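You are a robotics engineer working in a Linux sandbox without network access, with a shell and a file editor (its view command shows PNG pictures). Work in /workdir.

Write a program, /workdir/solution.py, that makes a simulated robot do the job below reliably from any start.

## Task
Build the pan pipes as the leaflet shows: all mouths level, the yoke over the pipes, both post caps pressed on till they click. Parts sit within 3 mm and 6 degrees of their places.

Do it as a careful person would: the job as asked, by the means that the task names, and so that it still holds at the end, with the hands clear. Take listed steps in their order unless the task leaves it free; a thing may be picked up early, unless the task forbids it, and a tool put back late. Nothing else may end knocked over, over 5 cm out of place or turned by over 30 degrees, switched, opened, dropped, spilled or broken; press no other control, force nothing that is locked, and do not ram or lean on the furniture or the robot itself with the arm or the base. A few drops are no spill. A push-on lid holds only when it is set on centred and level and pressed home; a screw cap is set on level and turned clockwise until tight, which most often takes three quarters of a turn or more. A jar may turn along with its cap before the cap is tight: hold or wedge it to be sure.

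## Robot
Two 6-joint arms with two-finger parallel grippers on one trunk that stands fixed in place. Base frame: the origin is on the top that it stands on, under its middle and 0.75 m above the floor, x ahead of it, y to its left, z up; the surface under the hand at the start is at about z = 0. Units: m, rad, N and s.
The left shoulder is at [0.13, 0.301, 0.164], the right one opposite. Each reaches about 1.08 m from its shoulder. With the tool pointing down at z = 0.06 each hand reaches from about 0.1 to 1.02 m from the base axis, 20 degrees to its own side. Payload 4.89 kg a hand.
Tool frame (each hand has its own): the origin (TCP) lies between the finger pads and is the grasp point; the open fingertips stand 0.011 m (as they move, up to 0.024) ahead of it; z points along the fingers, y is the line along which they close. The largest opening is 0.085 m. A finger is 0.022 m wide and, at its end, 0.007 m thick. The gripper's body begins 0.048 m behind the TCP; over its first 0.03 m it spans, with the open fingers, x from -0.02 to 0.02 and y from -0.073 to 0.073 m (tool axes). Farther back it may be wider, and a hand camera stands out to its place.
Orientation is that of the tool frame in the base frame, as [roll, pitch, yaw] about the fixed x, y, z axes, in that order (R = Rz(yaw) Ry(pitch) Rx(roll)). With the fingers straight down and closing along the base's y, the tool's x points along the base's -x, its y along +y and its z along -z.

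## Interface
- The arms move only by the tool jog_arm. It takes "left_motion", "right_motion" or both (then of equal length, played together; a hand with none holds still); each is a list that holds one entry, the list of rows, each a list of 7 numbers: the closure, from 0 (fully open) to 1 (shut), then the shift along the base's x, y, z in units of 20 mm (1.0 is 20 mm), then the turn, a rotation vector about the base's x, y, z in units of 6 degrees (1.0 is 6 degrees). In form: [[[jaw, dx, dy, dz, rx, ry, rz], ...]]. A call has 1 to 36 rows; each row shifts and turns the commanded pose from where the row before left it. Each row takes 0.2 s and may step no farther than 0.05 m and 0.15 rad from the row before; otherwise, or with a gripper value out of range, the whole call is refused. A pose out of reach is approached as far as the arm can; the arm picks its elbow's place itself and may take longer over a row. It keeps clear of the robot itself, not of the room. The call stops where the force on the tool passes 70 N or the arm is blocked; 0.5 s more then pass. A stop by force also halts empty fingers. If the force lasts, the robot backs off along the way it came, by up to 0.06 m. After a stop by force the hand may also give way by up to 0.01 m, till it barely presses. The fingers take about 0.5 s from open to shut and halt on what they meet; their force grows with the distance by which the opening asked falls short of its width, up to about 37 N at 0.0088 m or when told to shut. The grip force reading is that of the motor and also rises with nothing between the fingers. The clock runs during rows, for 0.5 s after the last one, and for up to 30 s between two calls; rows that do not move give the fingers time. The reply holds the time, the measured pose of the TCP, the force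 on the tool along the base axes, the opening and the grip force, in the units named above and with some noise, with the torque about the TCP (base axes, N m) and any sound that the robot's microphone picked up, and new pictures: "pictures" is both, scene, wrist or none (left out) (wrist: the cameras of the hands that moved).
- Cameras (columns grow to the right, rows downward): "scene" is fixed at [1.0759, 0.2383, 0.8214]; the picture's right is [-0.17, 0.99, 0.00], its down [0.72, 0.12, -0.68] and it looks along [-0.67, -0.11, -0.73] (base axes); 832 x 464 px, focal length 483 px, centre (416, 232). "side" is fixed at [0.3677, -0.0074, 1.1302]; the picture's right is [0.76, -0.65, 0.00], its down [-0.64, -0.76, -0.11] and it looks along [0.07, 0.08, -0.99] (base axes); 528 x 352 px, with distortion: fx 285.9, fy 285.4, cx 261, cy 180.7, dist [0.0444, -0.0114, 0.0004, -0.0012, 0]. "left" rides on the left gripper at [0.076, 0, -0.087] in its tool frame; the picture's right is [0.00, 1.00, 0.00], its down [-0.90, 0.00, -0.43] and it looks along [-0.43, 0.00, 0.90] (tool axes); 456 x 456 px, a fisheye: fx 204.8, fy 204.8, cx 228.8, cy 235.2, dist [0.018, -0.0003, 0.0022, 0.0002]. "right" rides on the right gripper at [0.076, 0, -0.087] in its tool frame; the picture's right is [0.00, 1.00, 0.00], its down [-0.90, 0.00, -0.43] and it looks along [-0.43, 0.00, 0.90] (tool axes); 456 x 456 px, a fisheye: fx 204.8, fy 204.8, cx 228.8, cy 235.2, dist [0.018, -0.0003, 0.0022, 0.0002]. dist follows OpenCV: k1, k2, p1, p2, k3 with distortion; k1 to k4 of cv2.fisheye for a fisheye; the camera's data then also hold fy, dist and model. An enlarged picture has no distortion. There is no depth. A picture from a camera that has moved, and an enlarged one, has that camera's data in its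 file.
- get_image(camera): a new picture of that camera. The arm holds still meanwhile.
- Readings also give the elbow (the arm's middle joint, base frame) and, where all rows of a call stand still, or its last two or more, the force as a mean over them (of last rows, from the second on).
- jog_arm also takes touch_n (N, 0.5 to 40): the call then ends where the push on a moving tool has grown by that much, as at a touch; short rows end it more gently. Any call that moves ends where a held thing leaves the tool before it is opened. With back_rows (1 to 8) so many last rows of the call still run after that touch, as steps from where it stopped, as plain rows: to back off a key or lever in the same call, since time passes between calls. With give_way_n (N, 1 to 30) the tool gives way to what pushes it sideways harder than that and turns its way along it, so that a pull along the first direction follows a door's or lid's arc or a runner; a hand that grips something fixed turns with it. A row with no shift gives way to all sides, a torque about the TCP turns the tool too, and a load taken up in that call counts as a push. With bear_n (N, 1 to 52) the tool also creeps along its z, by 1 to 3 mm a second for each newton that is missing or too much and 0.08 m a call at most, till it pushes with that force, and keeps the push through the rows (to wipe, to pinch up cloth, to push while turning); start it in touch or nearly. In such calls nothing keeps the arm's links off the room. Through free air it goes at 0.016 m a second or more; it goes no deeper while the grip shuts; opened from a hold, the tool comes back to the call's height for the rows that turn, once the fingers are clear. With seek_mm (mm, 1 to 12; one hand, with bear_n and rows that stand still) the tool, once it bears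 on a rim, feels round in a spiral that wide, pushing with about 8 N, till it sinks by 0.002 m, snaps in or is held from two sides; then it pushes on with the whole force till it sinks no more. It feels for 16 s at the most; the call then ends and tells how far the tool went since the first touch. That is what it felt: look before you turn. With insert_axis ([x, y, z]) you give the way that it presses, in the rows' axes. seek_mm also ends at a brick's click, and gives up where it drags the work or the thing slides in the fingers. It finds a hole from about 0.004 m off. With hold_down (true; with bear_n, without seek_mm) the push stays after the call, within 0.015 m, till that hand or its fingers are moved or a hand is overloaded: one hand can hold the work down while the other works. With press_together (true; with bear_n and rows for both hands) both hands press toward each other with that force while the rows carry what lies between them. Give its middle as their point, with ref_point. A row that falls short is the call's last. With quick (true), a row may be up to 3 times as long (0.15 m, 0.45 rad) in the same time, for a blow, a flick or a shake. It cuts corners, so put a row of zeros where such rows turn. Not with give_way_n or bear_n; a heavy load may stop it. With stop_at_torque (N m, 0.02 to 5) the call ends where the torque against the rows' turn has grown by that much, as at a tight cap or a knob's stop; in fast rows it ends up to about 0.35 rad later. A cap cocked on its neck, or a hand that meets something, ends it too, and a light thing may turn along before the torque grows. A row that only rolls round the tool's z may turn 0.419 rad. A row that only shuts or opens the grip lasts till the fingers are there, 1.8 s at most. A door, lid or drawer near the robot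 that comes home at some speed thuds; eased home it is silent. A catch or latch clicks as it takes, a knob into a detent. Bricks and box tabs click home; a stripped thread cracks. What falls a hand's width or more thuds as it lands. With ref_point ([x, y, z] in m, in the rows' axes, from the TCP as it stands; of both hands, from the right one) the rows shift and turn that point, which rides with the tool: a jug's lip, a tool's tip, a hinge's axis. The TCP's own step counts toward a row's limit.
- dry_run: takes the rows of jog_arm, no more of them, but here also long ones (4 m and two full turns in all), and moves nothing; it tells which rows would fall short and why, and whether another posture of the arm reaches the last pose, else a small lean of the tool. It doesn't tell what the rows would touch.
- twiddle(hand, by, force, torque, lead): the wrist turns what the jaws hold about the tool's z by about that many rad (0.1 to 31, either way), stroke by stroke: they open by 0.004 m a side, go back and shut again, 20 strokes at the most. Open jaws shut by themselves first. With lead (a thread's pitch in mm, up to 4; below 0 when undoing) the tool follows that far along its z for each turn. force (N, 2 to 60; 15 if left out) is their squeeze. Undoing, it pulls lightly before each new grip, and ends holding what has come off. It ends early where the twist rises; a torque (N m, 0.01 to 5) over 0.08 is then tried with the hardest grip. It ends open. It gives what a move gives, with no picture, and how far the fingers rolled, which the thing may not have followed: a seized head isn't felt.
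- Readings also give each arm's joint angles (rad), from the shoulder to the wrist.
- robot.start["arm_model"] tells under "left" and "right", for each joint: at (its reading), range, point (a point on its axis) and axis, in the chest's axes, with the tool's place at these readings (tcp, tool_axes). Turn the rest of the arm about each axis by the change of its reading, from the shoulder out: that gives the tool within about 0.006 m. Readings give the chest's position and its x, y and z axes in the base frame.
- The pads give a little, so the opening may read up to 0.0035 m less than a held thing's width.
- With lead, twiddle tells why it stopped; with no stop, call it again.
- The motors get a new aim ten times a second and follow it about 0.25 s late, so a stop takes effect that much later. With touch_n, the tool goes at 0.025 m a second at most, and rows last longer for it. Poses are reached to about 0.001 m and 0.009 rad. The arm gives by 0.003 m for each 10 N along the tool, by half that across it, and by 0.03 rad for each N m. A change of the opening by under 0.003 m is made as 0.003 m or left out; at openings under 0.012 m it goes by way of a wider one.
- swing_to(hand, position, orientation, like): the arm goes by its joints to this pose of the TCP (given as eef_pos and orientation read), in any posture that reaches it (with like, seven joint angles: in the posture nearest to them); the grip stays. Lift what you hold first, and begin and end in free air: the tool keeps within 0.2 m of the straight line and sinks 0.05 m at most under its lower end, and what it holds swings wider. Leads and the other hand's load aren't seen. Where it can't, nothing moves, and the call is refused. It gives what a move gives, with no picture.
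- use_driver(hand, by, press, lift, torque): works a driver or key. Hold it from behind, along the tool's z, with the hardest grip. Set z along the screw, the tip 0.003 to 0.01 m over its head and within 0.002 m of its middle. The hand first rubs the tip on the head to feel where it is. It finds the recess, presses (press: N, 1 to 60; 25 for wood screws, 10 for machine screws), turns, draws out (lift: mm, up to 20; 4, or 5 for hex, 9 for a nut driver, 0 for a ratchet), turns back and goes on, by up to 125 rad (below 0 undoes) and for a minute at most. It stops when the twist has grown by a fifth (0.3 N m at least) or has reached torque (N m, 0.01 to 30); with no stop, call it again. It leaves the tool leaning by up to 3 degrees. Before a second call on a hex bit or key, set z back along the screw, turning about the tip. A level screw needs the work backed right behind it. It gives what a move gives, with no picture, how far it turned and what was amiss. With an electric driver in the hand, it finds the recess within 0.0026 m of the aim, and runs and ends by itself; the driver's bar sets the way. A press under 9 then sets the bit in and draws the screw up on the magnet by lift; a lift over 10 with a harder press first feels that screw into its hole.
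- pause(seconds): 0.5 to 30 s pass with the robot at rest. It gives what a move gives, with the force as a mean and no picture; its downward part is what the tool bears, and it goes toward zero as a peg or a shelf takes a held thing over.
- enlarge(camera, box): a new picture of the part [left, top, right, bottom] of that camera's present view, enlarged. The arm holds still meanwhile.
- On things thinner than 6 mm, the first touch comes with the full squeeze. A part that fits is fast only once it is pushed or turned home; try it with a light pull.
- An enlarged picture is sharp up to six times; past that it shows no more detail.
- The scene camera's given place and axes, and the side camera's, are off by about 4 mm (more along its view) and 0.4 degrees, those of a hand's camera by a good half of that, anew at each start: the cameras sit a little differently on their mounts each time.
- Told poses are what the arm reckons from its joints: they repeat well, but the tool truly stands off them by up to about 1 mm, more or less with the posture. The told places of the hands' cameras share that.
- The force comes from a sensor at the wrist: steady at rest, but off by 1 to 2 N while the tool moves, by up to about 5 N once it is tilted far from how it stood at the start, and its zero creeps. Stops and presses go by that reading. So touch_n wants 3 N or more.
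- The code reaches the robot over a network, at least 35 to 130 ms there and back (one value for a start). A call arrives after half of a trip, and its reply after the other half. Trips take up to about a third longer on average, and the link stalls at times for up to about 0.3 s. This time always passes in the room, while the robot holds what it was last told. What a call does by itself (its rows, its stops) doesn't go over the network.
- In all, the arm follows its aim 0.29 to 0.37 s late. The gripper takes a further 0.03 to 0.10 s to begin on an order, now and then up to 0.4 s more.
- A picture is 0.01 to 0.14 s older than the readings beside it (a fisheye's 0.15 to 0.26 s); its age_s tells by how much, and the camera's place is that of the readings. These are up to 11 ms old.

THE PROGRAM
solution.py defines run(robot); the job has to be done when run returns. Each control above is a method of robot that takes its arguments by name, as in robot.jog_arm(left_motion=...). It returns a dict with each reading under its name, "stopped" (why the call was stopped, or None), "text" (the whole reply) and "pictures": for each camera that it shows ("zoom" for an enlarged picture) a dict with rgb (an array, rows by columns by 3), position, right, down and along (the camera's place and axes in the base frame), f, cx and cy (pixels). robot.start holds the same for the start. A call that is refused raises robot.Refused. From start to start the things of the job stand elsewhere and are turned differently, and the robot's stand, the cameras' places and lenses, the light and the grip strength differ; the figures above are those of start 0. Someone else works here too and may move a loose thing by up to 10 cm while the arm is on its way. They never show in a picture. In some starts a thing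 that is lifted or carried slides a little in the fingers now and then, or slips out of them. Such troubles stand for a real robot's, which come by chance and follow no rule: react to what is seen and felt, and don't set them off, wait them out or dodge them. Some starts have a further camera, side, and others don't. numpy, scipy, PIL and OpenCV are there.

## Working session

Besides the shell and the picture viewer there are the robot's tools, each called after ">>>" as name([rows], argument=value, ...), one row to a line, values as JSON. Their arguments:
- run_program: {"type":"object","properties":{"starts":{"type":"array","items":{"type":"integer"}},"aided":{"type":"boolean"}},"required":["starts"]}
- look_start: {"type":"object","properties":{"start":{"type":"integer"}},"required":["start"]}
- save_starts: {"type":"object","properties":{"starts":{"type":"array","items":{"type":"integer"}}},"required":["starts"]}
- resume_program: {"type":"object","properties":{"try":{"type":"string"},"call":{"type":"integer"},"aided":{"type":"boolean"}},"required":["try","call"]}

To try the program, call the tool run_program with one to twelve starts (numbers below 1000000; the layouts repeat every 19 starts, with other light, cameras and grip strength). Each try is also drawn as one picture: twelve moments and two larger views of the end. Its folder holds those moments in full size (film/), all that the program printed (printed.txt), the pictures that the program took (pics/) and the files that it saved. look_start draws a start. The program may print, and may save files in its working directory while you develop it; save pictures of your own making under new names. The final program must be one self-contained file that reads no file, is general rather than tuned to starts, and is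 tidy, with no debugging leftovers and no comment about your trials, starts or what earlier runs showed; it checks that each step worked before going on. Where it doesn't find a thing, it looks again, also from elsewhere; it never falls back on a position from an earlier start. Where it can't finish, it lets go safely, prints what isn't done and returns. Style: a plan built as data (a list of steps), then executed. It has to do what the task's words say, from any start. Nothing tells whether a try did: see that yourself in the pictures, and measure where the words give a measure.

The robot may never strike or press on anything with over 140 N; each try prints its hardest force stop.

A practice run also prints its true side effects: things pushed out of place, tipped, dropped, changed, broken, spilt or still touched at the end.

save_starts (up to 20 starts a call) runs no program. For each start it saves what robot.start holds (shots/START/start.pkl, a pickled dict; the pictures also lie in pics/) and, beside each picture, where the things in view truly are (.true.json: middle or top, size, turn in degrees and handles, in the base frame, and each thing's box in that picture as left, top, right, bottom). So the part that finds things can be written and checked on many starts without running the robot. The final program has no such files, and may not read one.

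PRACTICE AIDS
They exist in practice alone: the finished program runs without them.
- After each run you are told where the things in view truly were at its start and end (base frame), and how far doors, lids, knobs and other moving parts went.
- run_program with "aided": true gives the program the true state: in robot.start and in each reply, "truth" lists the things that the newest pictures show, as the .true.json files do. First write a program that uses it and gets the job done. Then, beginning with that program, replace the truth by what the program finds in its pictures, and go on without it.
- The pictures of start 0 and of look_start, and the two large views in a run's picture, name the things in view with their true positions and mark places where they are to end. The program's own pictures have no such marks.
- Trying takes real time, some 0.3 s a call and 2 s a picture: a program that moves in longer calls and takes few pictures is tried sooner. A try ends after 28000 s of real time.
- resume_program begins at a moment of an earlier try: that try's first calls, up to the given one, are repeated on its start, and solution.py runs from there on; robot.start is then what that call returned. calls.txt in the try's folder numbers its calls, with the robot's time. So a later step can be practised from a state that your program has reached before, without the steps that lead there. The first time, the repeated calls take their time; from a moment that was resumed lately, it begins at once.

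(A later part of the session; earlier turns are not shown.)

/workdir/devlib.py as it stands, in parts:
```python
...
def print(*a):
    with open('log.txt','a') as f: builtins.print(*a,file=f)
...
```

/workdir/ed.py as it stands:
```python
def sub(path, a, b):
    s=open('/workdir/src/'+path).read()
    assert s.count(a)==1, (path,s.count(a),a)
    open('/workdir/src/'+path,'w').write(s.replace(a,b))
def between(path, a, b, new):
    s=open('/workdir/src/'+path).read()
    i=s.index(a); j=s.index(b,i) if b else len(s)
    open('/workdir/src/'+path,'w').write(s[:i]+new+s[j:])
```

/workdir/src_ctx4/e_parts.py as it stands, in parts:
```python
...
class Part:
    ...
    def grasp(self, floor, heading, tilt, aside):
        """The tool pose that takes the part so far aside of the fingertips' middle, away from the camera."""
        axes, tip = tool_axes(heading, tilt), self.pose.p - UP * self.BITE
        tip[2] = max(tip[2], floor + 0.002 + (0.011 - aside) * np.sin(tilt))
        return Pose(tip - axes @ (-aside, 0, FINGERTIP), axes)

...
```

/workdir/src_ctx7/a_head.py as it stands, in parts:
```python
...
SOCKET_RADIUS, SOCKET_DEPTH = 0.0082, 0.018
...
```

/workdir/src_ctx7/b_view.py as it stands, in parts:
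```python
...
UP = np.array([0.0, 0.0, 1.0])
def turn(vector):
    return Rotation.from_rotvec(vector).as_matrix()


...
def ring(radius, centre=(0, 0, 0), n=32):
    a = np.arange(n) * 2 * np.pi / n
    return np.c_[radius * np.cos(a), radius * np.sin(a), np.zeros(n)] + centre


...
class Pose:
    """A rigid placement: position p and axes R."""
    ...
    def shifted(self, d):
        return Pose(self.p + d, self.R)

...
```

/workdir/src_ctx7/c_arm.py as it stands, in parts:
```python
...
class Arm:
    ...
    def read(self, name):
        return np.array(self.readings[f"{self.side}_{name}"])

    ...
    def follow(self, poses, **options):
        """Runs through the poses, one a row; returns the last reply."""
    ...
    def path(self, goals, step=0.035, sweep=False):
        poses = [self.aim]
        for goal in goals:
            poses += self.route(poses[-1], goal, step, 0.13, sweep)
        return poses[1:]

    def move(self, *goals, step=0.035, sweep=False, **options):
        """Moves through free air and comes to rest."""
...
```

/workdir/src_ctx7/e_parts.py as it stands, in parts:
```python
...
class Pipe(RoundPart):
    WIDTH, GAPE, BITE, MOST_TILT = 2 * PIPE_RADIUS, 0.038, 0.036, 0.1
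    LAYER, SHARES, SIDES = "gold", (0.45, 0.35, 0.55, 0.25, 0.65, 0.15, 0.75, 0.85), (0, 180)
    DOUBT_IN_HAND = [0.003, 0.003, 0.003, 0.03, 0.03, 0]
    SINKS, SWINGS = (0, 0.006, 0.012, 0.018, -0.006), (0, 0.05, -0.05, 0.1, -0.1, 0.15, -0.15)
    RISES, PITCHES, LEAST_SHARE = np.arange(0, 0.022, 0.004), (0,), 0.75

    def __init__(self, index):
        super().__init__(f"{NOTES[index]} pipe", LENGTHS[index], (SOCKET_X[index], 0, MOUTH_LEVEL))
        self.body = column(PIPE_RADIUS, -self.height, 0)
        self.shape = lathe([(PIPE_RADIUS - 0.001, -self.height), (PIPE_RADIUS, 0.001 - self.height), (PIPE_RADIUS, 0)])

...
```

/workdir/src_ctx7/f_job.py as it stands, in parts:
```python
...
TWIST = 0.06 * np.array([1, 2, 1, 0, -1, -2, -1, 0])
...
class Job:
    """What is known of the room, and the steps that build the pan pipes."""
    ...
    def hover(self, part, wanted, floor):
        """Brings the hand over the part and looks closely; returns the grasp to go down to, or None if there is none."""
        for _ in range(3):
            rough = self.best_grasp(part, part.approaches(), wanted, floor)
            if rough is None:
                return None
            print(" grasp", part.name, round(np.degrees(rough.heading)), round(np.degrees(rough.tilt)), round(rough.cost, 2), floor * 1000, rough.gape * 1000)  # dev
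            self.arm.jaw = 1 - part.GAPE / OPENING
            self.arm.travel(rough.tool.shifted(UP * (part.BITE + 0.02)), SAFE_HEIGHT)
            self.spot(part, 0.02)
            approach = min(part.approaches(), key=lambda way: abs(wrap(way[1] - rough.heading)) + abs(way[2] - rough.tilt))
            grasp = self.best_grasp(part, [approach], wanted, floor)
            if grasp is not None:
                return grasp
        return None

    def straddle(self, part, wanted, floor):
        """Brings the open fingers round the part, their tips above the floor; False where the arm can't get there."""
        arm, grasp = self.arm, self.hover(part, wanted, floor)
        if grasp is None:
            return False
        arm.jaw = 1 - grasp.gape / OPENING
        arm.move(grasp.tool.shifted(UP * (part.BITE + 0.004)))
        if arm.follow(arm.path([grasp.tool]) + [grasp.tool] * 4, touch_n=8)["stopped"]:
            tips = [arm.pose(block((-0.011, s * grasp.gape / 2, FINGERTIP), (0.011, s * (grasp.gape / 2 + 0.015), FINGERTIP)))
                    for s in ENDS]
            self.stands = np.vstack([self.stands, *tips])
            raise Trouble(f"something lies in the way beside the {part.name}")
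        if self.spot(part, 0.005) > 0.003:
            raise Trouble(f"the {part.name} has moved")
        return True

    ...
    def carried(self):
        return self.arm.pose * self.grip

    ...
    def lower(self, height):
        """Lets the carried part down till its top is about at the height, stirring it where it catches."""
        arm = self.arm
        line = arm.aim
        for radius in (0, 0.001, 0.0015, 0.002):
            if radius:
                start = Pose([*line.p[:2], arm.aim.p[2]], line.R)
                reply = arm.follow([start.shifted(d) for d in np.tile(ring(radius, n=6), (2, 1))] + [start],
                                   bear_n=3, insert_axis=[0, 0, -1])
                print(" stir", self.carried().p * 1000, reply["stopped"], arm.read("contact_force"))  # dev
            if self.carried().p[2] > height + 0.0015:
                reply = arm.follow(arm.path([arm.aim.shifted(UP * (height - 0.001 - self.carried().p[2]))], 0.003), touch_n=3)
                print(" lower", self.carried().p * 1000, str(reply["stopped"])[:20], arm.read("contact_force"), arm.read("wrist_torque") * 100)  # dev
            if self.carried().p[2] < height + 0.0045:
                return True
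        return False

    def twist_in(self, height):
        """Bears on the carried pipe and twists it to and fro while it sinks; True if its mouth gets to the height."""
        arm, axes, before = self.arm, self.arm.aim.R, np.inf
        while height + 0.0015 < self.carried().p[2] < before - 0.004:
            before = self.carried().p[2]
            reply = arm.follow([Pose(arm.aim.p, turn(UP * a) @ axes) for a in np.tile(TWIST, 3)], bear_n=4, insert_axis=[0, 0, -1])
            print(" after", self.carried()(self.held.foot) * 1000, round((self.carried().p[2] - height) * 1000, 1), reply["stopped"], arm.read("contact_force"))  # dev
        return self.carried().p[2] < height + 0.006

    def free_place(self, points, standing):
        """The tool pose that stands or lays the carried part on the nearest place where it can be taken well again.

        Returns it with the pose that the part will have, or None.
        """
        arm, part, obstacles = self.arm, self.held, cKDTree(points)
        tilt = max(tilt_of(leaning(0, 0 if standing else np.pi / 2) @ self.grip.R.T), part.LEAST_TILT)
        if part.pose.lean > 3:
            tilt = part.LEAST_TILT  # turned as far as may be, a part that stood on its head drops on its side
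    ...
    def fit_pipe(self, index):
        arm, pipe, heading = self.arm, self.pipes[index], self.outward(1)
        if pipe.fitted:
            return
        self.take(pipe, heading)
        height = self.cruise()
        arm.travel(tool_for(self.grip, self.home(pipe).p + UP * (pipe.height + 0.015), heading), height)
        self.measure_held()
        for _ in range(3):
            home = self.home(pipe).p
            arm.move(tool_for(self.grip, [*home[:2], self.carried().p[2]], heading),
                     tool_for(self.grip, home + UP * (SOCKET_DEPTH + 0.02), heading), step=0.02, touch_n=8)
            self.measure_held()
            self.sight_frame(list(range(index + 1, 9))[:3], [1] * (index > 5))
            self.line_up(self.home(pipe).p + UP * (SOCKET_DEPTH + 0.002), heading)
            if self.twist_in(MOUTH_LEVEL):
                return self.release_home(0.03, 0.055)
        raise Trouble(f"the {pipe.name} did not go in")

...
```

```bash
cd /workdir && ls runs/034_start74 | grep -v pkl; grep -n "" runs/034_start74/calls.txt | awk -F'[ :]+' '{print}' | grep -E " 4(2[0-9]|3[0-9])\.[0-9]" | cut -c1-220 | head -30
```

```text
calls.txt
film
film.png
log.txt
pics
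printed.txt
solution.py
259:259 423.0 s jog_arm
260:260 423.0 s enlarge
261:261 426.2 s dry_run
262:262 430.4 s jog_arm
263:263 430.5 s enlarge
264:264 430.6 s dry_run
265:265 432.2 s jog_arm
266:266 433.9 s jog_arm
267:267 435.5 s jog_arm
268:268 436.7 s jog_arm
269:269 436.8 s dry_run
270:270 439.4 s jog_arm
```

```bash
cd /workdir && cp solution.py /tmp/sol_dev.py && cat > solution.py <<'EOF'
import numpy as np
def run(robot):
    r=robot.start
    print({k:v for k,v in r.items() if k.startswith('left')}); print(r['text'][-600:])
    r=robot.pause(seconds=1); print(r['left_contact_force'], r['left_wrist_torque'], r['left_eef_pos'], r['left_elbow'])
    robot.get_image(camera='scene'); robot.enlarge(camera='scene',box=[380,60,680,330]); robot.get_image(camera='left')
EOF
grep -n "^frame" runs/034_start74/log.txt
```

```text
20:frame [359.8 310.2   0. ] -89.88254412097498 0.86
153:frame [360.  310.3   0. ] -89.81721252483085 0.78
161:frame [360.  310.4   0. ] -89.95322368634056 0.78
```

>>> resume_program(try="034_start74", call=267)

```text
start 74: the program ran to its end; ended at 437 s after 4 calls; force stops 0; side effects: pan board is still touched; picture: runs/035_start74/film.png
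truly, at the start (base frame, m): do pipe middle [0.405, 0.52, 0.096], turned -90.0 degrees; re pipe middle [0.305, 0.1, 0.087], turned -90.0 degrees; mi pipe middle [0.305, 0.59, 0.079], turned -90.0 degrees; fa pipe middle [0.405, 0.03, 0.075], turned -90.0 degrees; sol pipe middle [0.305, 0.52, 0.069], turned -90.0 degrees; la pipe middle [0.305, -0.04, 0.063], turned -90.0 degrees; si pipe middle [0.305, 0.66, 0.057], turned -90.0 degrees; high do pipe middle [0.405, 0.1, 0.055], turned -90.0 degrees; high re pipe middle [0.405, 0.59, 0.051], turned -90.0 degrees; pipe yoke middle [0.215, 0.31, 0.025], turned -90.0 degrees; post cap middle [0.321, 0.488, 0.017], turned 165.0 degrees; post cap middle [0.48, -0.034, 0.017], turned -133.0 degrees; headphones middle [0.122, 0.945, 0.02], turned 100.0 degrees; bar lamp arm middle [0.475, 1.096, 0.322], turned to -0.0 degrees (shut 0.0, open 50.0); label printer battery cover middle [0.351, -0.155, 0.032], turned to 0.0 degrees (shut 0.0, open 115.0); label printer letter q key middle [0.285, -0.132, 0.026], slid to -0.0 (shut 0.0, open 0.003)
truly, at the end (base frame, m): do pipe middle [0.36, 0.392, 0.11], turned -90.0 degrees; re pipe middle [0.36, 0.372, 0.119], turned -90.0 degrees; mi pipe middle [0.36, 0.351, 0.127], turned -90.0 degrees; fa pipe middle [0.36, 0.33, 0.131], turned -76.0 degrees; sol pipe middle [0.36, 0.31, 0.137], turned -90.0 degrees; la pipe middle [0.36, 0.289, 0.143], turned -90.0 degrees; si pipe middle [0.36, 0.269, 0.148], turned -76.0 degrees; high do pipe middle [0.36, 0.249, 0.151], turned -90.0 degrees; high re pipe middle [0.36, 0.228, 0.155], turned -90.0 degrees; pipe yoke middle [0.36, 0.31, 0.159], turned -90.0 degrees; post cap middle [0.321, 0.488, 0.017], turned 165.0 degrees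; post cap middle [0.48, -0.034, 0.017], turned -133.0 degrees; pan pipe work board middle [0.325, 0.31, 0.016], turned -90.0 degrees; pan pipe frame middle [0.36, 0.31, 0.09], turned -90.0 degrees; electric pencil sharpener start key middle [0.555, 0.462, 0.112], slid to -0.0 (shut 0.0, open 0.003); electric pencil sharpener shavings drawer middle [0.579, 0.45, 0.019], slid to 0.0 (shut 0.0, open 0.07)
truly, parts that move: bar lamp arm turns from 0 (shut) to 50 (open) degrees: -0 at the start, -0 to -0 on the way, -0 at the end; label printer battery cover turns from 0 (shut) to 115 (open) degrees: 0 at the start, 0 to 0 on the way, 0 at the end; label printer letter q key slides from 0 (shut) to 3 (open) mm: -0 at the start, -0 to -0 on the way, -0 at the end; bar lamp switch turns from 0 (shut) to 24 (open) degrees: -0 at the start, -0 to -0 on the way, -0 at the end; electric pencil sharpener start key slides from 0 (shut) to 3 (open) mm: -0 at the start, -0 to -0 on the way, -0 at the end; electric pencil sharpener shavings drawer slides from 0 (shut) to 70 (open) mm: 0 at the start, 0 to 0 on the way, 0 at the end; label printer letter w key slides from 0 (shut) to 3 (open) mm: -0 at the start, -0 to -0 on the way, -0 at the end; label printer letter a key slides from 0 (shut) to 3 (open) mm: -0 at the start, -0 to -0 on the way, -0 at the end
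{'left_eef_pos': [0.3174, 0.4936, 0.0538], 'left_orientation': [3.129, -0.007, 2.354], 'left_contact_force': [-0.8, 2.3, 12.2], 'left_mean force': [-0.78, 2.37, 11.78], 'left_wrist_torque': [0.34, -0.09, 0.03], 'left_grip_width': 0.0329, 'left_grip_force': 2.0, 'left_joint angles': [-0.796, -0.389, 0.0, 2.695, 2.318, 1.576, -1.585], 'left_elbow': [-0.0479, 0.2999, 0.5571], "left joints allow a turn about the tool's z of": [1.396, -4.538]}
 2.695, 2.318, 1.576, -1.585]
left_elbow: [-0.0479, 0.2999, 0.5571]
right_eef_pos: [0.2606, -0.9204, 0.3312]
right_orientation: [-3.142, 0.0, -3.142]
right_contact_force: [-0.2, -0.8, 0.7]
right_mean force: [-0.36, -0.65, 0.62]
right_wrist_torque: [0.12, 0.0, -0.01]
right_grip_width: 0.0851
right_grip_force: 0.0
right_joint angles: [-1.44, 0.072, 0.0, 1.536, 1.607, 1.571, -1.44]
right_elbow: [0.0711, -0.4488, 0.588]
left joints allow a turn about the tool's z of: [1.396, -4.538]
chest position: [0.0, -0.0001, 0.1641]
chest axes: [[1.0, 0.0, 0.0001], [0.0, 1.0, 0.0002], [-0.0001, -0.0002, 1.0]]
[-0.6, 2.2, 11.8] [0.35, -0.07, 0.02] [0.3174, 0.4936, 0.0538] [-0.0479, 0.2999, 0.5571]
```

```bash
cd /workdir && python3 - <<'EOF'
exec(open('/workdir/ed.py').read())
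sub('e_parts.py',"DOUBT_IN_HAND = [0.003, 0.003, 0.003, 0.03, 0.03, 0]","DOUBT_IN_HAND = [0.0003, 0.0003, 0.003, 0.03, 0.03, 0]")
sub('f_job.py',"arm.move(grasp.tool.shifted(UP * (part.BITE + 0.004)))","arm.move(grasp.tool.shifted(UP * (part.BITE + 0.01)))")
between('f_job.py',"    def twist_in(self, height):","    def free_place(",'''    def twist_in(self, height):
        """Bears on the carried pipe and twists it to and fro, stirring it where it catches; True if it gets to the height."""
        arm, axes, stir = self.arm, self.arm.aim.R, 0.0
        for _ in range(8):
            before, shifts = self.carried().p[2], np.tile(ring(stir, n=12), (2, 1))
            arm.follow([Pose(arm.aim.p + shift, turn(UP * angle) @ axes) for shift, angle in zip(shifts, np.tile(TWIST, 3))],
                       bear_n=4, insert_axis=[0, 0, -1])
            print(" after", self.carried()(self.held.foot) * 1000, round((self.carried().p[2] - height) * 1000, 1), stir, arm.read("contact_force"))  # dev
            now = self.carried().p[2]
            stuck = now > before - 0.002
            if now < height + 0.0015 or (stuck and (stir or now < height + 0.006)):
                break
            stir = 0.0012 * stuck
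        return now < height + 0.006

''')
EOF
sed -n '/def twist_in/,/def free_place/p' src/f_job.py
cat > dev/t8.py <<'EOF'
_line_up = Job.line_up
def line_up(self, top, heading, yaw=None):
    if isinstance(self.held, Pipe) and not getattr(self.held, 'teased', False):
        self.held.teased = True
        k = self.pipes.index(self.held); a = k * 2.4 + self.board.p[1] * 40
        off = 0.0019 * np.array([np.cos(a), np.sin(a), 0]); print(" OFFSET", off * 1000)
        top = top + off
    return _line_up(self, top, heading, yaw)
Job.line_up = line_up
PLAN = PLAN[:11]
EOF
cat dev/t2.py >> dev/t8.py && ./build.sh dev/t8.py
```

```text
    def twist_in(self, height):
        """Bears on the carried pipe and twists it to and fro, stirring it where it catches; True if it gets to the height."""
        arm, axes, stir = self.arm, self.arm.aim.R, 0.0
        for _ in range(8):
            before, shifts = self.carried().p[2], np.tile(ring(stir, n=12), (2, 1))
            arm.follow([Pose(arm.aim.p + shift, turn(UP * angle) @ axes) for shift, angle in zip(shifts, np.tile(TWIST, 3))],
                       bear_n=4, insert_axis=[0, 0, -1])
            print(" after", self.carried()(self.held.foot) * 1000, round((self.carried().p[2] - height) * 1000, 1), stir, arm.read("contact_force"))  # dev
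            now = self.carried().p[2]
            stuck = now > before - 0.002
            if now < height + 0.0015 or (stuck and (stir or now < height + 0.006)):
                break
            stir = 0.0012 * stuck
        return now < height + 0.006

    def free_place(self, points, standing):
```

>>> run_program(starts=[76,78])

```text
start 76: the program ran to its end; ended at 477 s after 257 calls; force stops 0; side effects: none; picture: runs/036_start76/film.png
truly, at the start (base frame, m): do pipe middle [0.405, 0.27, 0.096], turned -90.0 degrees; re pipe middle [0.305, -0.15, 0.087], turned -90.0 degrees; mi pipe middle [0.305, 0.34, 0.079], turned -90.0 degrees; fa pipe middle [0.405, -0.22, 0.075], turned -90.0 degrees; sol pipe middle [0.305, 0.27, 0.069], turned -90.0 degrees; la pipe middle [0.305, -0.29, 0.063], turned -90.0 degrees; si pipe middle [0.305, 0.41, 0.057], turned -90.0 degrees; high do pipe middle [0.405, -0.15, 0.055], turned -90.0 degrees; high re pipe middle [0.405, 0.34, 0.051], turned -90.0 degrees; pipe yoke middle [0.215, 0.06, 0.025], turned -90.0 degrees; post cap middle [0.371, 0.419, 0.017], turned 10.0 degrees; post cap middle [0.173, 0.074, 0.017], turned 159.0 degrees; battery charger plug middle [0.745, -0.1, 0.075], turned -90.0 degrees; battery charger middle [0.578, -0.03, 0.014], turned -90.0 degrees; bar lamp plug middle [0.745, 0.46, 0.075], turned -90.0 degrees; bar lamp cord middle [0.618, 0.565, 0.007]
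truly, at the end (base frame, m): do pipe middle [0.36, 0.142, 0.11], turned -90.0 degrees; re pipe middle [0.36, 0.121, 0.119], turned -90.0 degrees; mi pipe middle [0.36, 0.101, 0.127], turned -72.0 degrees; fa pipe middle [0.36, 0.081, 0.131], turned -103.0 degrees; sol pipe middle [0.36, 0.06, 0.137], turned -90.0 degrees; la pipe middle [0.36, 0.04, 0.143], turned -108.0 degrees; si pipe middle [0.359, 0.019, 0.148], turned -101.0 degrees; high do pipe middle [0.36, -0.002, 0.151], turned -90.0 degrees; high re pipe middle [0.359, -0.022, 0.155], turned -90.0 degrees; pipe yoke middle [0.215, 0.06, 0.025], turned -90.0 degrees; post cap middle [0.371, 0.419, 0.017], turned 10.0 degrees; post cap middle [0.173, 0.074, 0.017], turned 159.0 degrees; pan pipe frame middle [0.36, 0.06, 0.09], turned -90.0 degrees; pan pipe work board middle [0.325, 0.06, 0.016], turned -90.0 degrees; card terminal six key middle [0.259, -0.834, 0.028], slid to -0.0 (shut 0.0, open 0.003); card terminal three key middle [0.28, -0.834, 0.028], slid to -0.0 (shut 0.0, open 0.003)
truly, parts that move: bar lamp arm turns from 0 (shut) to 50 (open) degrees: -0 at the start, -0 to -0 on the way, -0 at the end; electric pencil sharpener start key slides from 0 (shut) to 3 (open) mm: -0 at the start, -0 to -0 on the way, -0 at the end; electric pencil sharpener shavings drawer slides from 0 (shut) to 70 (open) mm: 0 at the start, 0 to 0 on the way, 0 at the end; label printer battery cover turns from 0 (shut) to 115 (open) degrees: 0 at the start, 0 to 0 on the way, 0 at the end; label printer letter q key slides from 0 (shut) to 3 (open) mm: -0 at the start, -0 to -0 on the way, -0 at the end; label printer letter w key slides from 0 (shut) to 3 (open) mm: -0 at the start, -0 to -0 on the way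, -0 at the end; label printer letter a key slides from 0 (shut) to 3 (open) mm: -0 at the start, -0 to -0 on the way, -0 at the end; card terminal six key slides from 0 (shut) to 3 (open) mm: -0 at the start, -0 to -0 on the way, -0 at the end

start 78: the program ran to its end; ended at 506 s after 272 calls; force stops 0; side effects: none; picture: runs/036_start78/film.png
truly, at the start (base frame, m): do pipe middle [0.405, 0.47, 0.096], turned -90.0 degrees; re pipe middle [0.305, 0.05, 0.087], turned -90.0 degrees; mi pipe middle [0.305, 0.54, 0.079], turned -90.0 degrees; fa pipe middle [0.405, -0.02, 0.075], turned -90.0 degrees; sol pipe middle [0.305, 0.47, 0.069], turned -90.0 degrees; la pipe middle [0.305, -0.09, 0.063], turned -90.0 degrees; si pipe middle [0.305, 0.61, 0.057], turned -90.0 degrees; high do pipe middle [0.405, 0.05, 0.055], turned -90.0 degrees; high re pipe middle [0.405, 0.54, 0.051], turned -90.0 degrees; pipe yoke middle [0.215, 0.26, 0.025], turned -90.0 degrees; post cap middle [0.436, 0.494, 0.017], turned -14.0 degrees; post cap middle [0.359, -0.053, 0.017], turned -99.0 degrees; electric pencil sharpener start key middle [0.555, 0.412, 0.112], slid to -0.0 (shut 0.0, open 0.003); electric pencil sharpener middle [0.59, 0.4, 0.055], turned -90.0 degrees; pan pipe frame middle [0.36, 0.26, 0.09], turned -90.0 degrees; electric pencil sharpener shavings drawer middle [0.579, 0.4, 0.019], slid to 0.0 (shut 0.0, open 0.07)
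truly, at the end (base frame, m): do pipe middle [0.36, 0.342, 0.11], turned -90.0 degrees; re pipe middle [0.36, 0.322, 0.119], turned -90.0 degrees; mi pipe middle [0.36, 0.301, 0.127], turned -90.0 degrees; fa pipe middle [0.36, 0.28, 0.131], turned -90.0 degrees; sol pipe middle [0.36, 0.26, 0.137], turned -76.0 degrees; la pipe middle [0.36, 0.24, 0.143], turned -90.0 degrees; si pipe middle [0.36, 0.219, 0.148], turned -90.0 degrees; high do pipe middle [0.36, 0.198, 0.151], turned -90.0 degrees; high re pipe middle [0.36, 0.178, 0.155], turned -90.0 degrees; pipe yoke middle [0.215, 0.26, 0.025], turned -90.0 degrees; post cap middle [0.436, 0.494, 0.017], turned -14.0 degrees; post cap middle [0.359, -0.053, 0.017], turned -99.0 degrees; pan pipe frame middle [0.36, 0.26, 0.09], turned -90.0 degrees; pan pipe work board middle [0.325, 0.26, 0.016], turned -90.0 degrees; battery charger front bay spring middle [0.575, 0.195, 0.024], slid to -0.0 (shut 0.0, open 0.003); rubber stamp middle [0.23, -0.9, 0.034], turned -90.0 degrees
truly, parts that move: electric pencil sharpener start key slides from 0 (shut) to 3 (open) mm: -0 at the start, -0 to -0 on the way, -0 at the end; electric pencil sharpener shavings drawer slides from 0 (shut) to 70 (open) mm: 0 at the start, 0 to 0 on the way, 0 at the end; battery charger front bay spring slides from 0 (shut) to 3 (open) mm: -0 at the start, -0 to -0 on the way, -0 at the end; battery charger back bay spring slides from 0 (shut) to 3 (open) mm: -0 at the start, -0 to -0 on the way, -0 at the end; label printer battery cover turns from 0 (shut) to 115 (open) degrees: 0 at the start, 0 to 0 on the way, 0 at the end; label printer letter q key slides from 0 (shut) to 3 (open) mm: -0 at the start, -0 to -0 on the way, -0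 at the end; label printer letter w key slides from 0 (shut) to 3 (open) mm: -0 at the start, -0 to -0 on the way, -0 at the end; label printer letter a key slides from 0 (shut) to 3 (open) mm: -0 at the start, -0 to -0 on the way, -0 at the end
```

```bash
cd /workdir && for d in runs/036_*; do grep "OFFSET\|after\|Trying\|  frame" $d/log.txt | cut -c1-80 | awk '/OFFSET/{printf "\n%s |", $0} /after/{gsub(/.*\] [0-9-]/,"&"); n=split($0,a,"]"); printf "%s;", a[2] "]"} /Trying/{print}'; done
```

```text
 OFFSET [-1.4  1.3  0. ] | 1.0 0.0 [-0.2 -0.1 -0.6];
 OFFSET [ 0.2 -1.9  0. ] | 15.1 0.0 [ 0.1 -0.8 -0.5]; -0.2 0.0 [-1.6  0.2  5.5];
 OFFSET [1.1 1.5 0. ] | 9.8 0.0 [ 0.  -0.3  0.1]; -0.2 0.0 [-0.8 -1.   2.3];
 OFFSET [-1.9 -0.3  0. ] | 18.7 0.0 [0.4 0.  2.1]; 17.4 0.0012 [ 0.1 -0.5  2.2]; 0.9 0.0 [-0.4 -0.1  5.2];
 OFFSET [ 1.6 -1.   0. ] | 0.6 0.0 [-0.4 -0.3  2.3];
 OFFSET [-0.5  1.8  0. ] | 6.8 0.0 [-0.2 -2.4  1.1]; 0.0 0.0 [ 0.3 -1.6  3.2];
 OFFSET [-0.9 -1.7  0. ] | 7.7 0.0 [0.1 0.9 1.1]; -0.4 0.0 [-0.8  1.2  3.7];
 OFFSET [1.8 0.7 0. ] | 18.1 0.0 [-0.5  0.   5.2]; 17.2 0.0012 [-4.8  0.5  5.3]; -0.2 0.0 [-0.6  0.1  5. ];
 OFFSET [-1.8  0.7  0. ] | 16.5 0.0 [ 1.9 -1.8  5.3]; 10.2 0.0 [ 2.6 -2.1  2.2]; 0.8 0.0 [ 3.3 -1.8  2.4];
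 OFFSET [-1.1 -1.6  0. ] | 11.2 0.0 [-0.1 -0.2  0.8]; 0.2 0.0 [-0.1  0.6  4.4];
 OFFSET [1.8 0.4 0. ] | 16.0 0.0 [-0.9 -0.8  3.7]; 1.2 0.0 [-0.5 -0.1  0.4];
 OFFSET [-1.7  0.9  0. ] | 8.2 0.0 [ 0.5 -0.4  0.5]; 0.1 0.0 [ 1.  -0.2  3.1];
 OFFSET [ 0.6 -1.8  0. ] | 17.5 0.0 [ 0.  -0.3  3.4]; 17.3 0.0012 [-0.7 -0.4  3.9]; 4.3 0.0 [ 0.3 -0.2  0.7]; 0.0 0.0 [-0.2 -0.7  3.6];
 OFFSET [0.8 1.7 0. ] | 18.2 0.0 [-0.1 -0.2  2.9]; 18.0 0.0012 [0.4 0.3 3.2]; 0.2 0.0 [-1.4  0.4  6.8];
 OFFSET [-1.7 -0.8  0. ] | 16.1 0.0 [1.6 0.1 5.8]; 6.9 0.0 [0.5 0.4 1.3]; -0.4 0.0 [1.7 0.2 3. ];
 OFFSET [ 1.8 -0.6  0. ] | 17.9 0.0 [-1.3 -0.4  2.9]; 17.9 0.0012 [-2.3 -1.   6.2]; 0.3 0.0 [-0.9 -0.3  3.4];
 OFFSET [-0.9  1.7  0. ] | -0.4 0.0 [-1.2 -0.2  5.8];
 OFFSET [-0.5 -1.8  0. ] | 17.2 0.0 [-0.8  1.5  3.1]; 5.4 0.0012 [-1.1  2.2  0.4]; 0.6 0.0 [-0.9  0.7  3.2];
```

```bash
cd /workdir && python3 - <<'EOF'
exec(open('/workdir/ed.py').read())
between('f_job.py',"    def twist_in(self, height):","    def free_place(",'''    def twist_in(self, height):
        """Bears on the carried pipe and twists it to and fro while it sinks; True if its mouth gets to the height."""
        arm, axes, before = self.arm, self.arm.aim.R, np.inf
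        while height + 0.0015 < self.carried().p[2] < before - 0.002:
            before = self.carried().p[2]
            arm.follow([Pose(arm.aim.p, turn(UP * a) @ axes) for a in np.tile(TWIST, 3)], bear_n=4, insert_axis=[0, 0, -1])
            print(" after", self.carried()(self.held.foot) * 1000, round((self.carried().p[2] - height) * 1000, 1), arm.read("contact_force"))  # dev
        return self.carried().p[2] < height + 0.006

''')
sub('f_job.py',"""        for _ in range(3):
            home = self.home(pipe).p
""","""        for aside in (0, 0, *ring(0.001, n=4)):
            home = self.home(pipe).p
""")
sub('f_job.py',"self.line_up(self.home(pipe).p + UP * (SOCKET_DEPTH + 0.002), heading)","self.line_up(self.home(pipe).p + aside + UP * (SOCKET_DEPTH + 0.002), heading)")
sub('f_job.py',"""                reply = arm.follow([start.shifted(d) for d in np.tile(ring(radius, n=6), (2, 1))] + [start],
                                   bear_n=3, insert_axis=[0, 0, -1])
                print(" stir", self.carried().p * 1000, reply["stopped"], arm.read("contact_force"))  # dev""",
"""                arm.follow([start.shifted(d) for d in np.tile(ring(radius, n=6), (2, 1))] + [start],
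                           bear_n=3, insert_axis=[0, 0, -1])
                print(" stir", self.carried().p * 1000, arm.read("contact_force"))  # dev""")
sub('f_job.py',"""                reply = arm.follow(arm.path([arm.aim.shifted(UP * (height - 0.001 - self.carried().p[2]))], 0.003), touch_n=3)
                print(" lower", self.carried().p * 1000, str(reply["stopped"])[:20], arm""","""                arm.follow(arm.path([arm.aim.shifted(UP * (height - 0.001 - self.carried().p[2]))], 0.003), touch_n=3)
                print(" lower", self.carried().p * 1000, arm""")
EOF
./build.sh dev/t2.py; cat devlib.py; cat src/d_find.py
```

```text
import pickle, builtins
def print(*a):
    with open('log.txt','a') as f: builtins.print(*a,file=f)
np.set_printoptions(suppress=True,precision=1,linewidth=200)
def keep(name,views): pickle.dump([v.picture for v in views],open(name+'.pkl','wb'))
ATTEMPTS = 5
# ---------------------------------------------------------------- finding the parts from afar

MAT_COLOUR = np.array([110.0, 116.0, 132.0])


class Grid:
    """A level raster, on which views are laid over one another."""

    def __init__(self, pose, half, cell):
        x, y = np.meshgrid(*(np.arange(-h, h + cell / 2, cell) for h in half), indexing="ij")
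        self.pose, self.cell = pose, cell
        self.points = pose(np.stack([x, y, 0 * x], -1)) * [1, 1, 0]

    def stack(self, views, layer, height):
        """The layer in each view, as if all lay at the height; NaN where a view doesn't show the place."""
        sheets = []
        for view in views:
            pixels = view.project(self.points + UP * height)
            sheets.append(np.where(view.clear(pixels), view.sample(layer, pixels), np.nan))
        return np.array(sheets, np.float32)

    def near(self, pose, half):
        return (abs(pose.inverse()(self.points)[..., :2]) < half).all(-1)

    def mean(self, values, mask):
        """The mean of the known values under the mask, moved to each cell; NaN where few are known."""
        known, kernel = np.isfinite(values), mask.astype(np.float32) / mask.sum()
        total, share = (cv2.filter2D(v.astype(np.float32), -1, kernel, borderType=cv2.BORDER_CONSTANT)
                        for v in (np.where(known, values, 0), known))
        return np.where(share > 0.4, total / np.maximum(share, 0.4), np.nan)

    def stencil(self, radius, yaw=0.0):
        n = int(np.ceil(radius / self.cell))
        x, y = np.mgrid[-n:n + 1, -n:n + 1] * self.cell
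        return x * np.cos(yaw) + y * np.sin(yaw), y * np.cos(yaw) - x * np.sin(yaw)

    def rectangle(self, values, half, band):
        """The place where a rectangle stands out most from the band round it, and by how much."""
        best, contrast = None, -np.inf
        for yaw in np.radians(np.arange(-90, 90, 3)):
            x, y = self.stencil(np.linalg.norm(half + band), yaw)
            beyond = np.maximum(abs(x) - half[0], abs(y) - half[1])
            score = np.nan_to_num(self.mean(values, beyond < 0) - self.mean(values, (beyond > 0) & (beyond < band)), nan=-1)
            if score.max() > contrast:
                best, contrast = Pose.flat(self.points.reshape(-1, 3)[score.argmax()], self.pose.yaw + yaw), score.max()
        return best, contrast

    def spots(self, values, inner, outer):
        """How much small round things stand out, at the cells where they do most; 0 elsewhere."""
        distance = np.hypot(*self.stencil(outer))
        score = np.nan_to_num(self.mean(values, distance < inner)
                              - self.mean(values, (distance > outer - 0.004) & (distance <= outer)))
        return score * (score == ndimage.maximum_filter(score, footprint=distance < outer))


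def ranked(sheets, share):
    """For each cell, the value that this share of the views which show it fall short of."""
    count = np.isfinite(sheets).sum(0)
    index = np.round(share * np.maximum(count - 1, 0)).astype(int)
    return np.take_along_axis(np.sort(sheets, 0), index[None], 0)[0]


def find_board(views):
    """The blue mat that the kit is laid out on."""
    grid = Grid(Pose((0.45, 0.1, 0)), (0.45, 0.9), 0.01)
    votes = []
    for warmth in grid.stack(views, "warm", BOARD_TOP):
        if np.isfinite(warmth).any():
            blue = np.nanquantile(warmth, 0.6) - warmth
            votes.append(np.where(np.isfinite(blue) & (blue > -0.07), (blue > 0.045) & (blue < 0.2), np.nan))
    board, contrast = grid.rectangle(np.nan_to_num(ranked(np.array(votes), 0.6), nan=0.4), BOARD_HALF, 0.04)
    return board if contrast > 0.4 else None


def balance(views, board):
    """Sets the camera's gains so that the mat gets its known colour."""
    points = Grid(board, BOARD_HALF - 0.02, 0.01).points.reshape(-1, 3) + UP * BOARD_TOP
    colours = []
    for view in views:
        pixels = view.project(points)
        u = pixels[view.clear(pixels)].round().astype(int)
        colours.append(view.picture["rgb"][u[:, 1], u[:, 0]].astype(float))
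        view.layers.clear()
    colours = np.vstack(colours)
    blue = colours[:, 2] / (colours[:, 0] + 10)
    views[0].lens.gain = MAT_COLOUR / np.median(colours[blue > np.quantile(blue, 0.3)], 0)


def fit_board(views, board):
    """The board's exact place, from where the mat meets its wooden border."""
    def outlines(pose):
        edge = rectangle(BOARD_HALF - BORDER, BOARD_TOP, 0.02)
        return [in_clear(loop(view, pose, "warm", edge, hole=True), pose) for view in views]

    return fit_pose(board, outlines, [0.02, 0.02, 0, 0, 0, 0.05], (0.02, 0.014, 0.008))[0]


def floor_at(board, point):
    return BOARD_TOP if (abs(board.inverse()(point)[:2]) < BOARD_HALF + 0.004).all() else 0.0


def find_frame(views, board, filled, yaw):
    """The frame's rough place. The dark sockets tell its ends apart; once some are filled, its last yaw does."""
    grid = Grid(board, BOARD_HALF + 0.08, 0.003)
    values = np.clip(ranked(grid.stack(views, "warm", FRAME_PLATE), 0.3), -0.05, 0.1)
    frame, contrast = grid.rectangle(values, FRAME_HALF, 0.015)
    print("find frame", frame.p * 1000, np.degrees(frame.yaw), contrast)  # dev
    if contrast < 0.06:
        return None
    if filled:
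        return frame * Pose.flat((0, 0, 0), np.pi * (np.cos(frame.yaw - yaw) < 0))

    def darkness(pose):
        middles, rims = pose(RIMS), pose(RIMS[:, None] + [(0, -0.011, 0), (0, 0.011, 0)])
        return sum(((view.sample("light", view.project(rims)).mean(1) - view.sample("light", view.project(middles)))
                    * view.clear(view.project(middles))).sum() for view in views)

    shifts = [(dx, dy, 0) for dx in np.arange(-2, 3) * 0.003 for dy in np.arange(-2, 3) * 0.003]
    return max((frame * Pose.flat(shift, spin) for shift in shifts for spin in (0, np.pi)), key=darkness)


def find_yoke(views, board, frame):
    """The yoke's rough pose, on its sleepers or flat on the board."""
    grid, height = Grid(board, BOARD_HALF + 0.12, 0.003), YOKE_REST - 0.005
    values = np.clip(ranked(grid.stack(views, "red", height), 0.6), -0.03, 0.1)
    values[grid.near(frame, FRAME_HALF + 0.01)] = np.nan
    rough, contrast = grid.rectangle(values, YOKE_HALF, 0.012)

    def outlines(pose):
        return [in_clear(silhouette(view, pose, "red", YOKE_CORNERS, 0.004), pose) for view in views]

    yoke, share = fit_pose(rough.shifted(UP * height), outlines, [0.005, 0.005, 0.005, 0, 0.002, 0.03],
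                           (0.008, 0.005, 0.003), least=0.008, snug=0.001)
    print("find yoke", yoke.p * 1000, np.degrees(yoke.yaw), np.degrees(yoke.lean), contrast, share)  # dev
    return yoke if contrast > 0.025 else None


def mouth_score(views, middles, core=0.001):
    """How much the places look like a pipe's mouth, in the three views that see them most steeply."""
    scores, slants = [], []
    for view in views:
        bore, rim = (view.project(middles[..., None, :] + ring(r, n=n)) for r, n in ((core, 4), (0.007, 8)))
        bright, clear = np.sort(view.sample("light", rim), -1)[..., :6].mean(-1), view.clear(rim).all(-1)
        golden = np.clip(np.sort(view.sample("gold", rim), -1)[..., :6].mean(-1) / 0.15, 0, 1)
        scores.append(clear * golden * (bright - view.sample("light", bore).mean(-1)) / (bright + 0.1))
        slants.append(np.where(clear, unit(middles - view.camera.p)[..., 2], 0))
    return np.take_along_axis(np.array(scores), np.argsort(slants, 0)[:3], 0).mean(0)


def shaft_score(views, mouth):
    """How golden the pipe under a mouth shows in slanting views, its colour band aside; it may lean a little."""
    depths = np.r_[0.008, 0.012, np.linspace(0.04, mouth[2] - 0.02, 8)]
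    points = mouth + (np.vstack([ring(0, n=1), ring(0.07, n=6), ring(0.14, n=12)]) - UP)[:, None] * depths[:, None]
    golden = []
    for view in views:
        pixels = view.project(points)
        shown = view.clear(pixels) & (unit(view.camera.p - mouth)[2] < 0.87)
        golden.append(np.where(shown, view.sample("gold", pixels) > 0.1, np.nan))
    return np.nan_to_num(ranked(np.array(golden), 0.3)).mean(1).max()


def find_pipes(views, board, frame, lengths, others=()):
    """The mouths of the pipes of these lengths that stand apart from the frame and the others; None where none shows."""
    grid = Grid(board, BOARD_HALF + 0.12, 0.002)
    golden = np.min([ranked(grid.stack(views, "gold", z), 0.4) for z in (0.025, 0.045, 0.06)], 0) > 0.1
    taken = np.any([grid.near(frame, FRAME_HALF)] + [grid.near(pose, 0.014) for pose in others], 0)
    places = grid.points[ndimage.binary_dilation(golden, iterations=4) & ~taken]
    middles = places[:, None] + UP * np.arange(0.072, 0.2, 0.003)[:, None]
    scores, mouths, merits = mouth_score(views, middles), [], []
    while len(mouths) < len(lengths) + 2 and scores.size and scores.max() > 0.2:
        best = np.unravel_index(scores.argmax(), scores.shape)
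        fine = middles[best] + np.mgrid[-2:3, -2:3, -4:5].reshape(3, -1).T * 0.0007
        mouth = fine[mouth_score(views, fine, 0.0025).argmax()]
        if shaft_score(views, mouth) > 0.55:
            mouths.append(mouth)
            merits.append(scores[best])
            scores[np.linalg.norm(places - places[best[0]], axis=1) < 0.022] = 0
        scores[np.linalg.norm(middles - middles[best], axis=-1) < 0.01] = 0
    print("mouths", np.array([(*m * 1000, s * 100) for s, m in zip(merits, mouths)]).T)  # dev
    heights = np.array([mouth[2] - floor_at(board, mouth) for mouth in mouths])

    def match(offset):
        misfit = abs(heights - offset - np.array(lengths)[:, None])
        gain = np.where(misfit < 0.0045, np.array(merits) - 30 * misfit, 0)
        pairs = {i: k for i, k in zip(*linear_sum_assignment(gain, maximize=True)) if gain[i, k] > 0}
        return sum(gain[pair] for pair in pairs.items()), pairs

    offsets = [-0.003] if views[0].lens.calibrated else np.arange(-0.016, 0.016, 0.001)
    pairs = max(map(match, offsets), key=lambda result: result[0])[1]
    return [mouths[pairs[i]] if i in pairs else None for i in range(len(lengths))]


def mask_known(views, known):
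    """Gives each view a layer "stray": its gold, but NaN where it shows the hand or one of the known points."""
    for view in views:
        hidden, pixels = np.zeros(view.size[::-1], bool), view.project(known)
        hidden[tuple(pixels[view.shows(pixels)].round().astype(int).T[::-1])] = True
        clear = view.clear(np.dstack(np.meshgrid(*map(np.arange, view.size))))
        view.layers["stray"] = np.where(clear & ~ndimage.binary_dilation(hidden, np.ones((5, 5))), view.layer("gold"), np.nan)


def find_fallen_pipe(views, board, known, length):
    """The rough pose of a pipe that lies or leans any way, clear of the known points; its ends may be mixed up."""
    mask_known(views, known)
    signs = [np.nan_to_num(np.sign(view.layer("stray") - np.where(view.layer("light") > 0.65, 0.06, 0.15))) for view in views]

    def support(points):
        votes = np.array([ndimage.map_coordinates(sign, np.moveaxis(view.project(points), -1, 0)[::-1], order=0)
                          for view, sign in zip(views, signs)], np.int8)
        return np.where(points[..., 2] > 0.002, votes.sum(0) / (abs(votes).sum(0) + 2), -1)

    places = Grid(board, BOARD_HALF + (0.12, 0.2), 0.006).points.reshape(-1, 3)
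    layers = [places + UP * height for height in np.arange(0.008, 0.17, 0.006)]
    seeds = np.vstack([layer[support(layer) > 0.3] for layer in layers])
    pairs = cKDTree(seeds).query_pairs(length, output_type="ndarray")
    ends = seeds[pairs[np.linalg.norm(np.diff(seeds[pairs], axis=1)[:, 0], axis=1) > 0.03]]
    if not len(ends):
        return None
    ends, along = ends[::1 + len(ends) // 1500], np.linspace(-0.5, 0.5, 16)[:, None] * length
    axes = unit(ends[:, 1] - ends[:, 0])
    middles = ends.mean(1) + np.linspace(-0.3, 0.3, 9)[:, None, None] * length * axes
    scores = np.maximum(support(middles[..., None, :] + along * axes[:, None]), -0.3).mean(-1)
    best = np.unravel_index(scores.argmax(), scores.shape)
    axis = axes[best[1]] * np.copysign(1, axes[best[1], 2])
    print("fallen", middles[best] * 1000, np.degrees([np.arctan2(axis[1], axis[0]), np.arccos(axis[2])]), round(scores.max(), 2), len(seeds))  # dev
    return posed(middles[best], leaning(np.arctan2(axis[1], axis[0]), np.arccos(axis[2])), length) if scores.max() > 0.2 else None


def find_caps(views, board, frame, known):
    """The tops of small golden things that stand clear of the known points, the plainest first."""
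    grid, found, low = Grid(board, BOARD_HALF + 0.14, 0.002), [], cKDTree(known[known[:, 2] < 0.06, :2])
    mask_known(views, known)
    floors = np.select([grid.near(frame, FRAME_HALF), grid.near(board, BOARD_HALF + 0.003)], [FRAME_PLATE, BOARD_TOP])
    for floor in (0.0, BOARD_TOP, FRAME_PLATE):
        values = np.minimum(ranked(grid.stack(views, "stray", floor + 0.008), 0.4), 0.25)
        scores = grid.spots(values, 0.006, 0.017) * (floors == floor)
        found += [(score, place + UP * (floor + CAP_HEIGHT))
                  for score, place in zip(scores[scores > 0.06], grid.points[scores > 0.06]) if low.query(place[:2])[0] > 0.005]
    print("caps", [(round(float(s), 2), p * 1000) for s, p in sorted(found, key=lambda f: -f[0])][:6])  # dev
    tops = []
    for _, top in sorted(found, key=lambda f: -f[0]):
        if all(np.linalg.norm(top - other) > 2 * CAP_RADIUS for other in tops):
            tops.append(top)
    return tops
```

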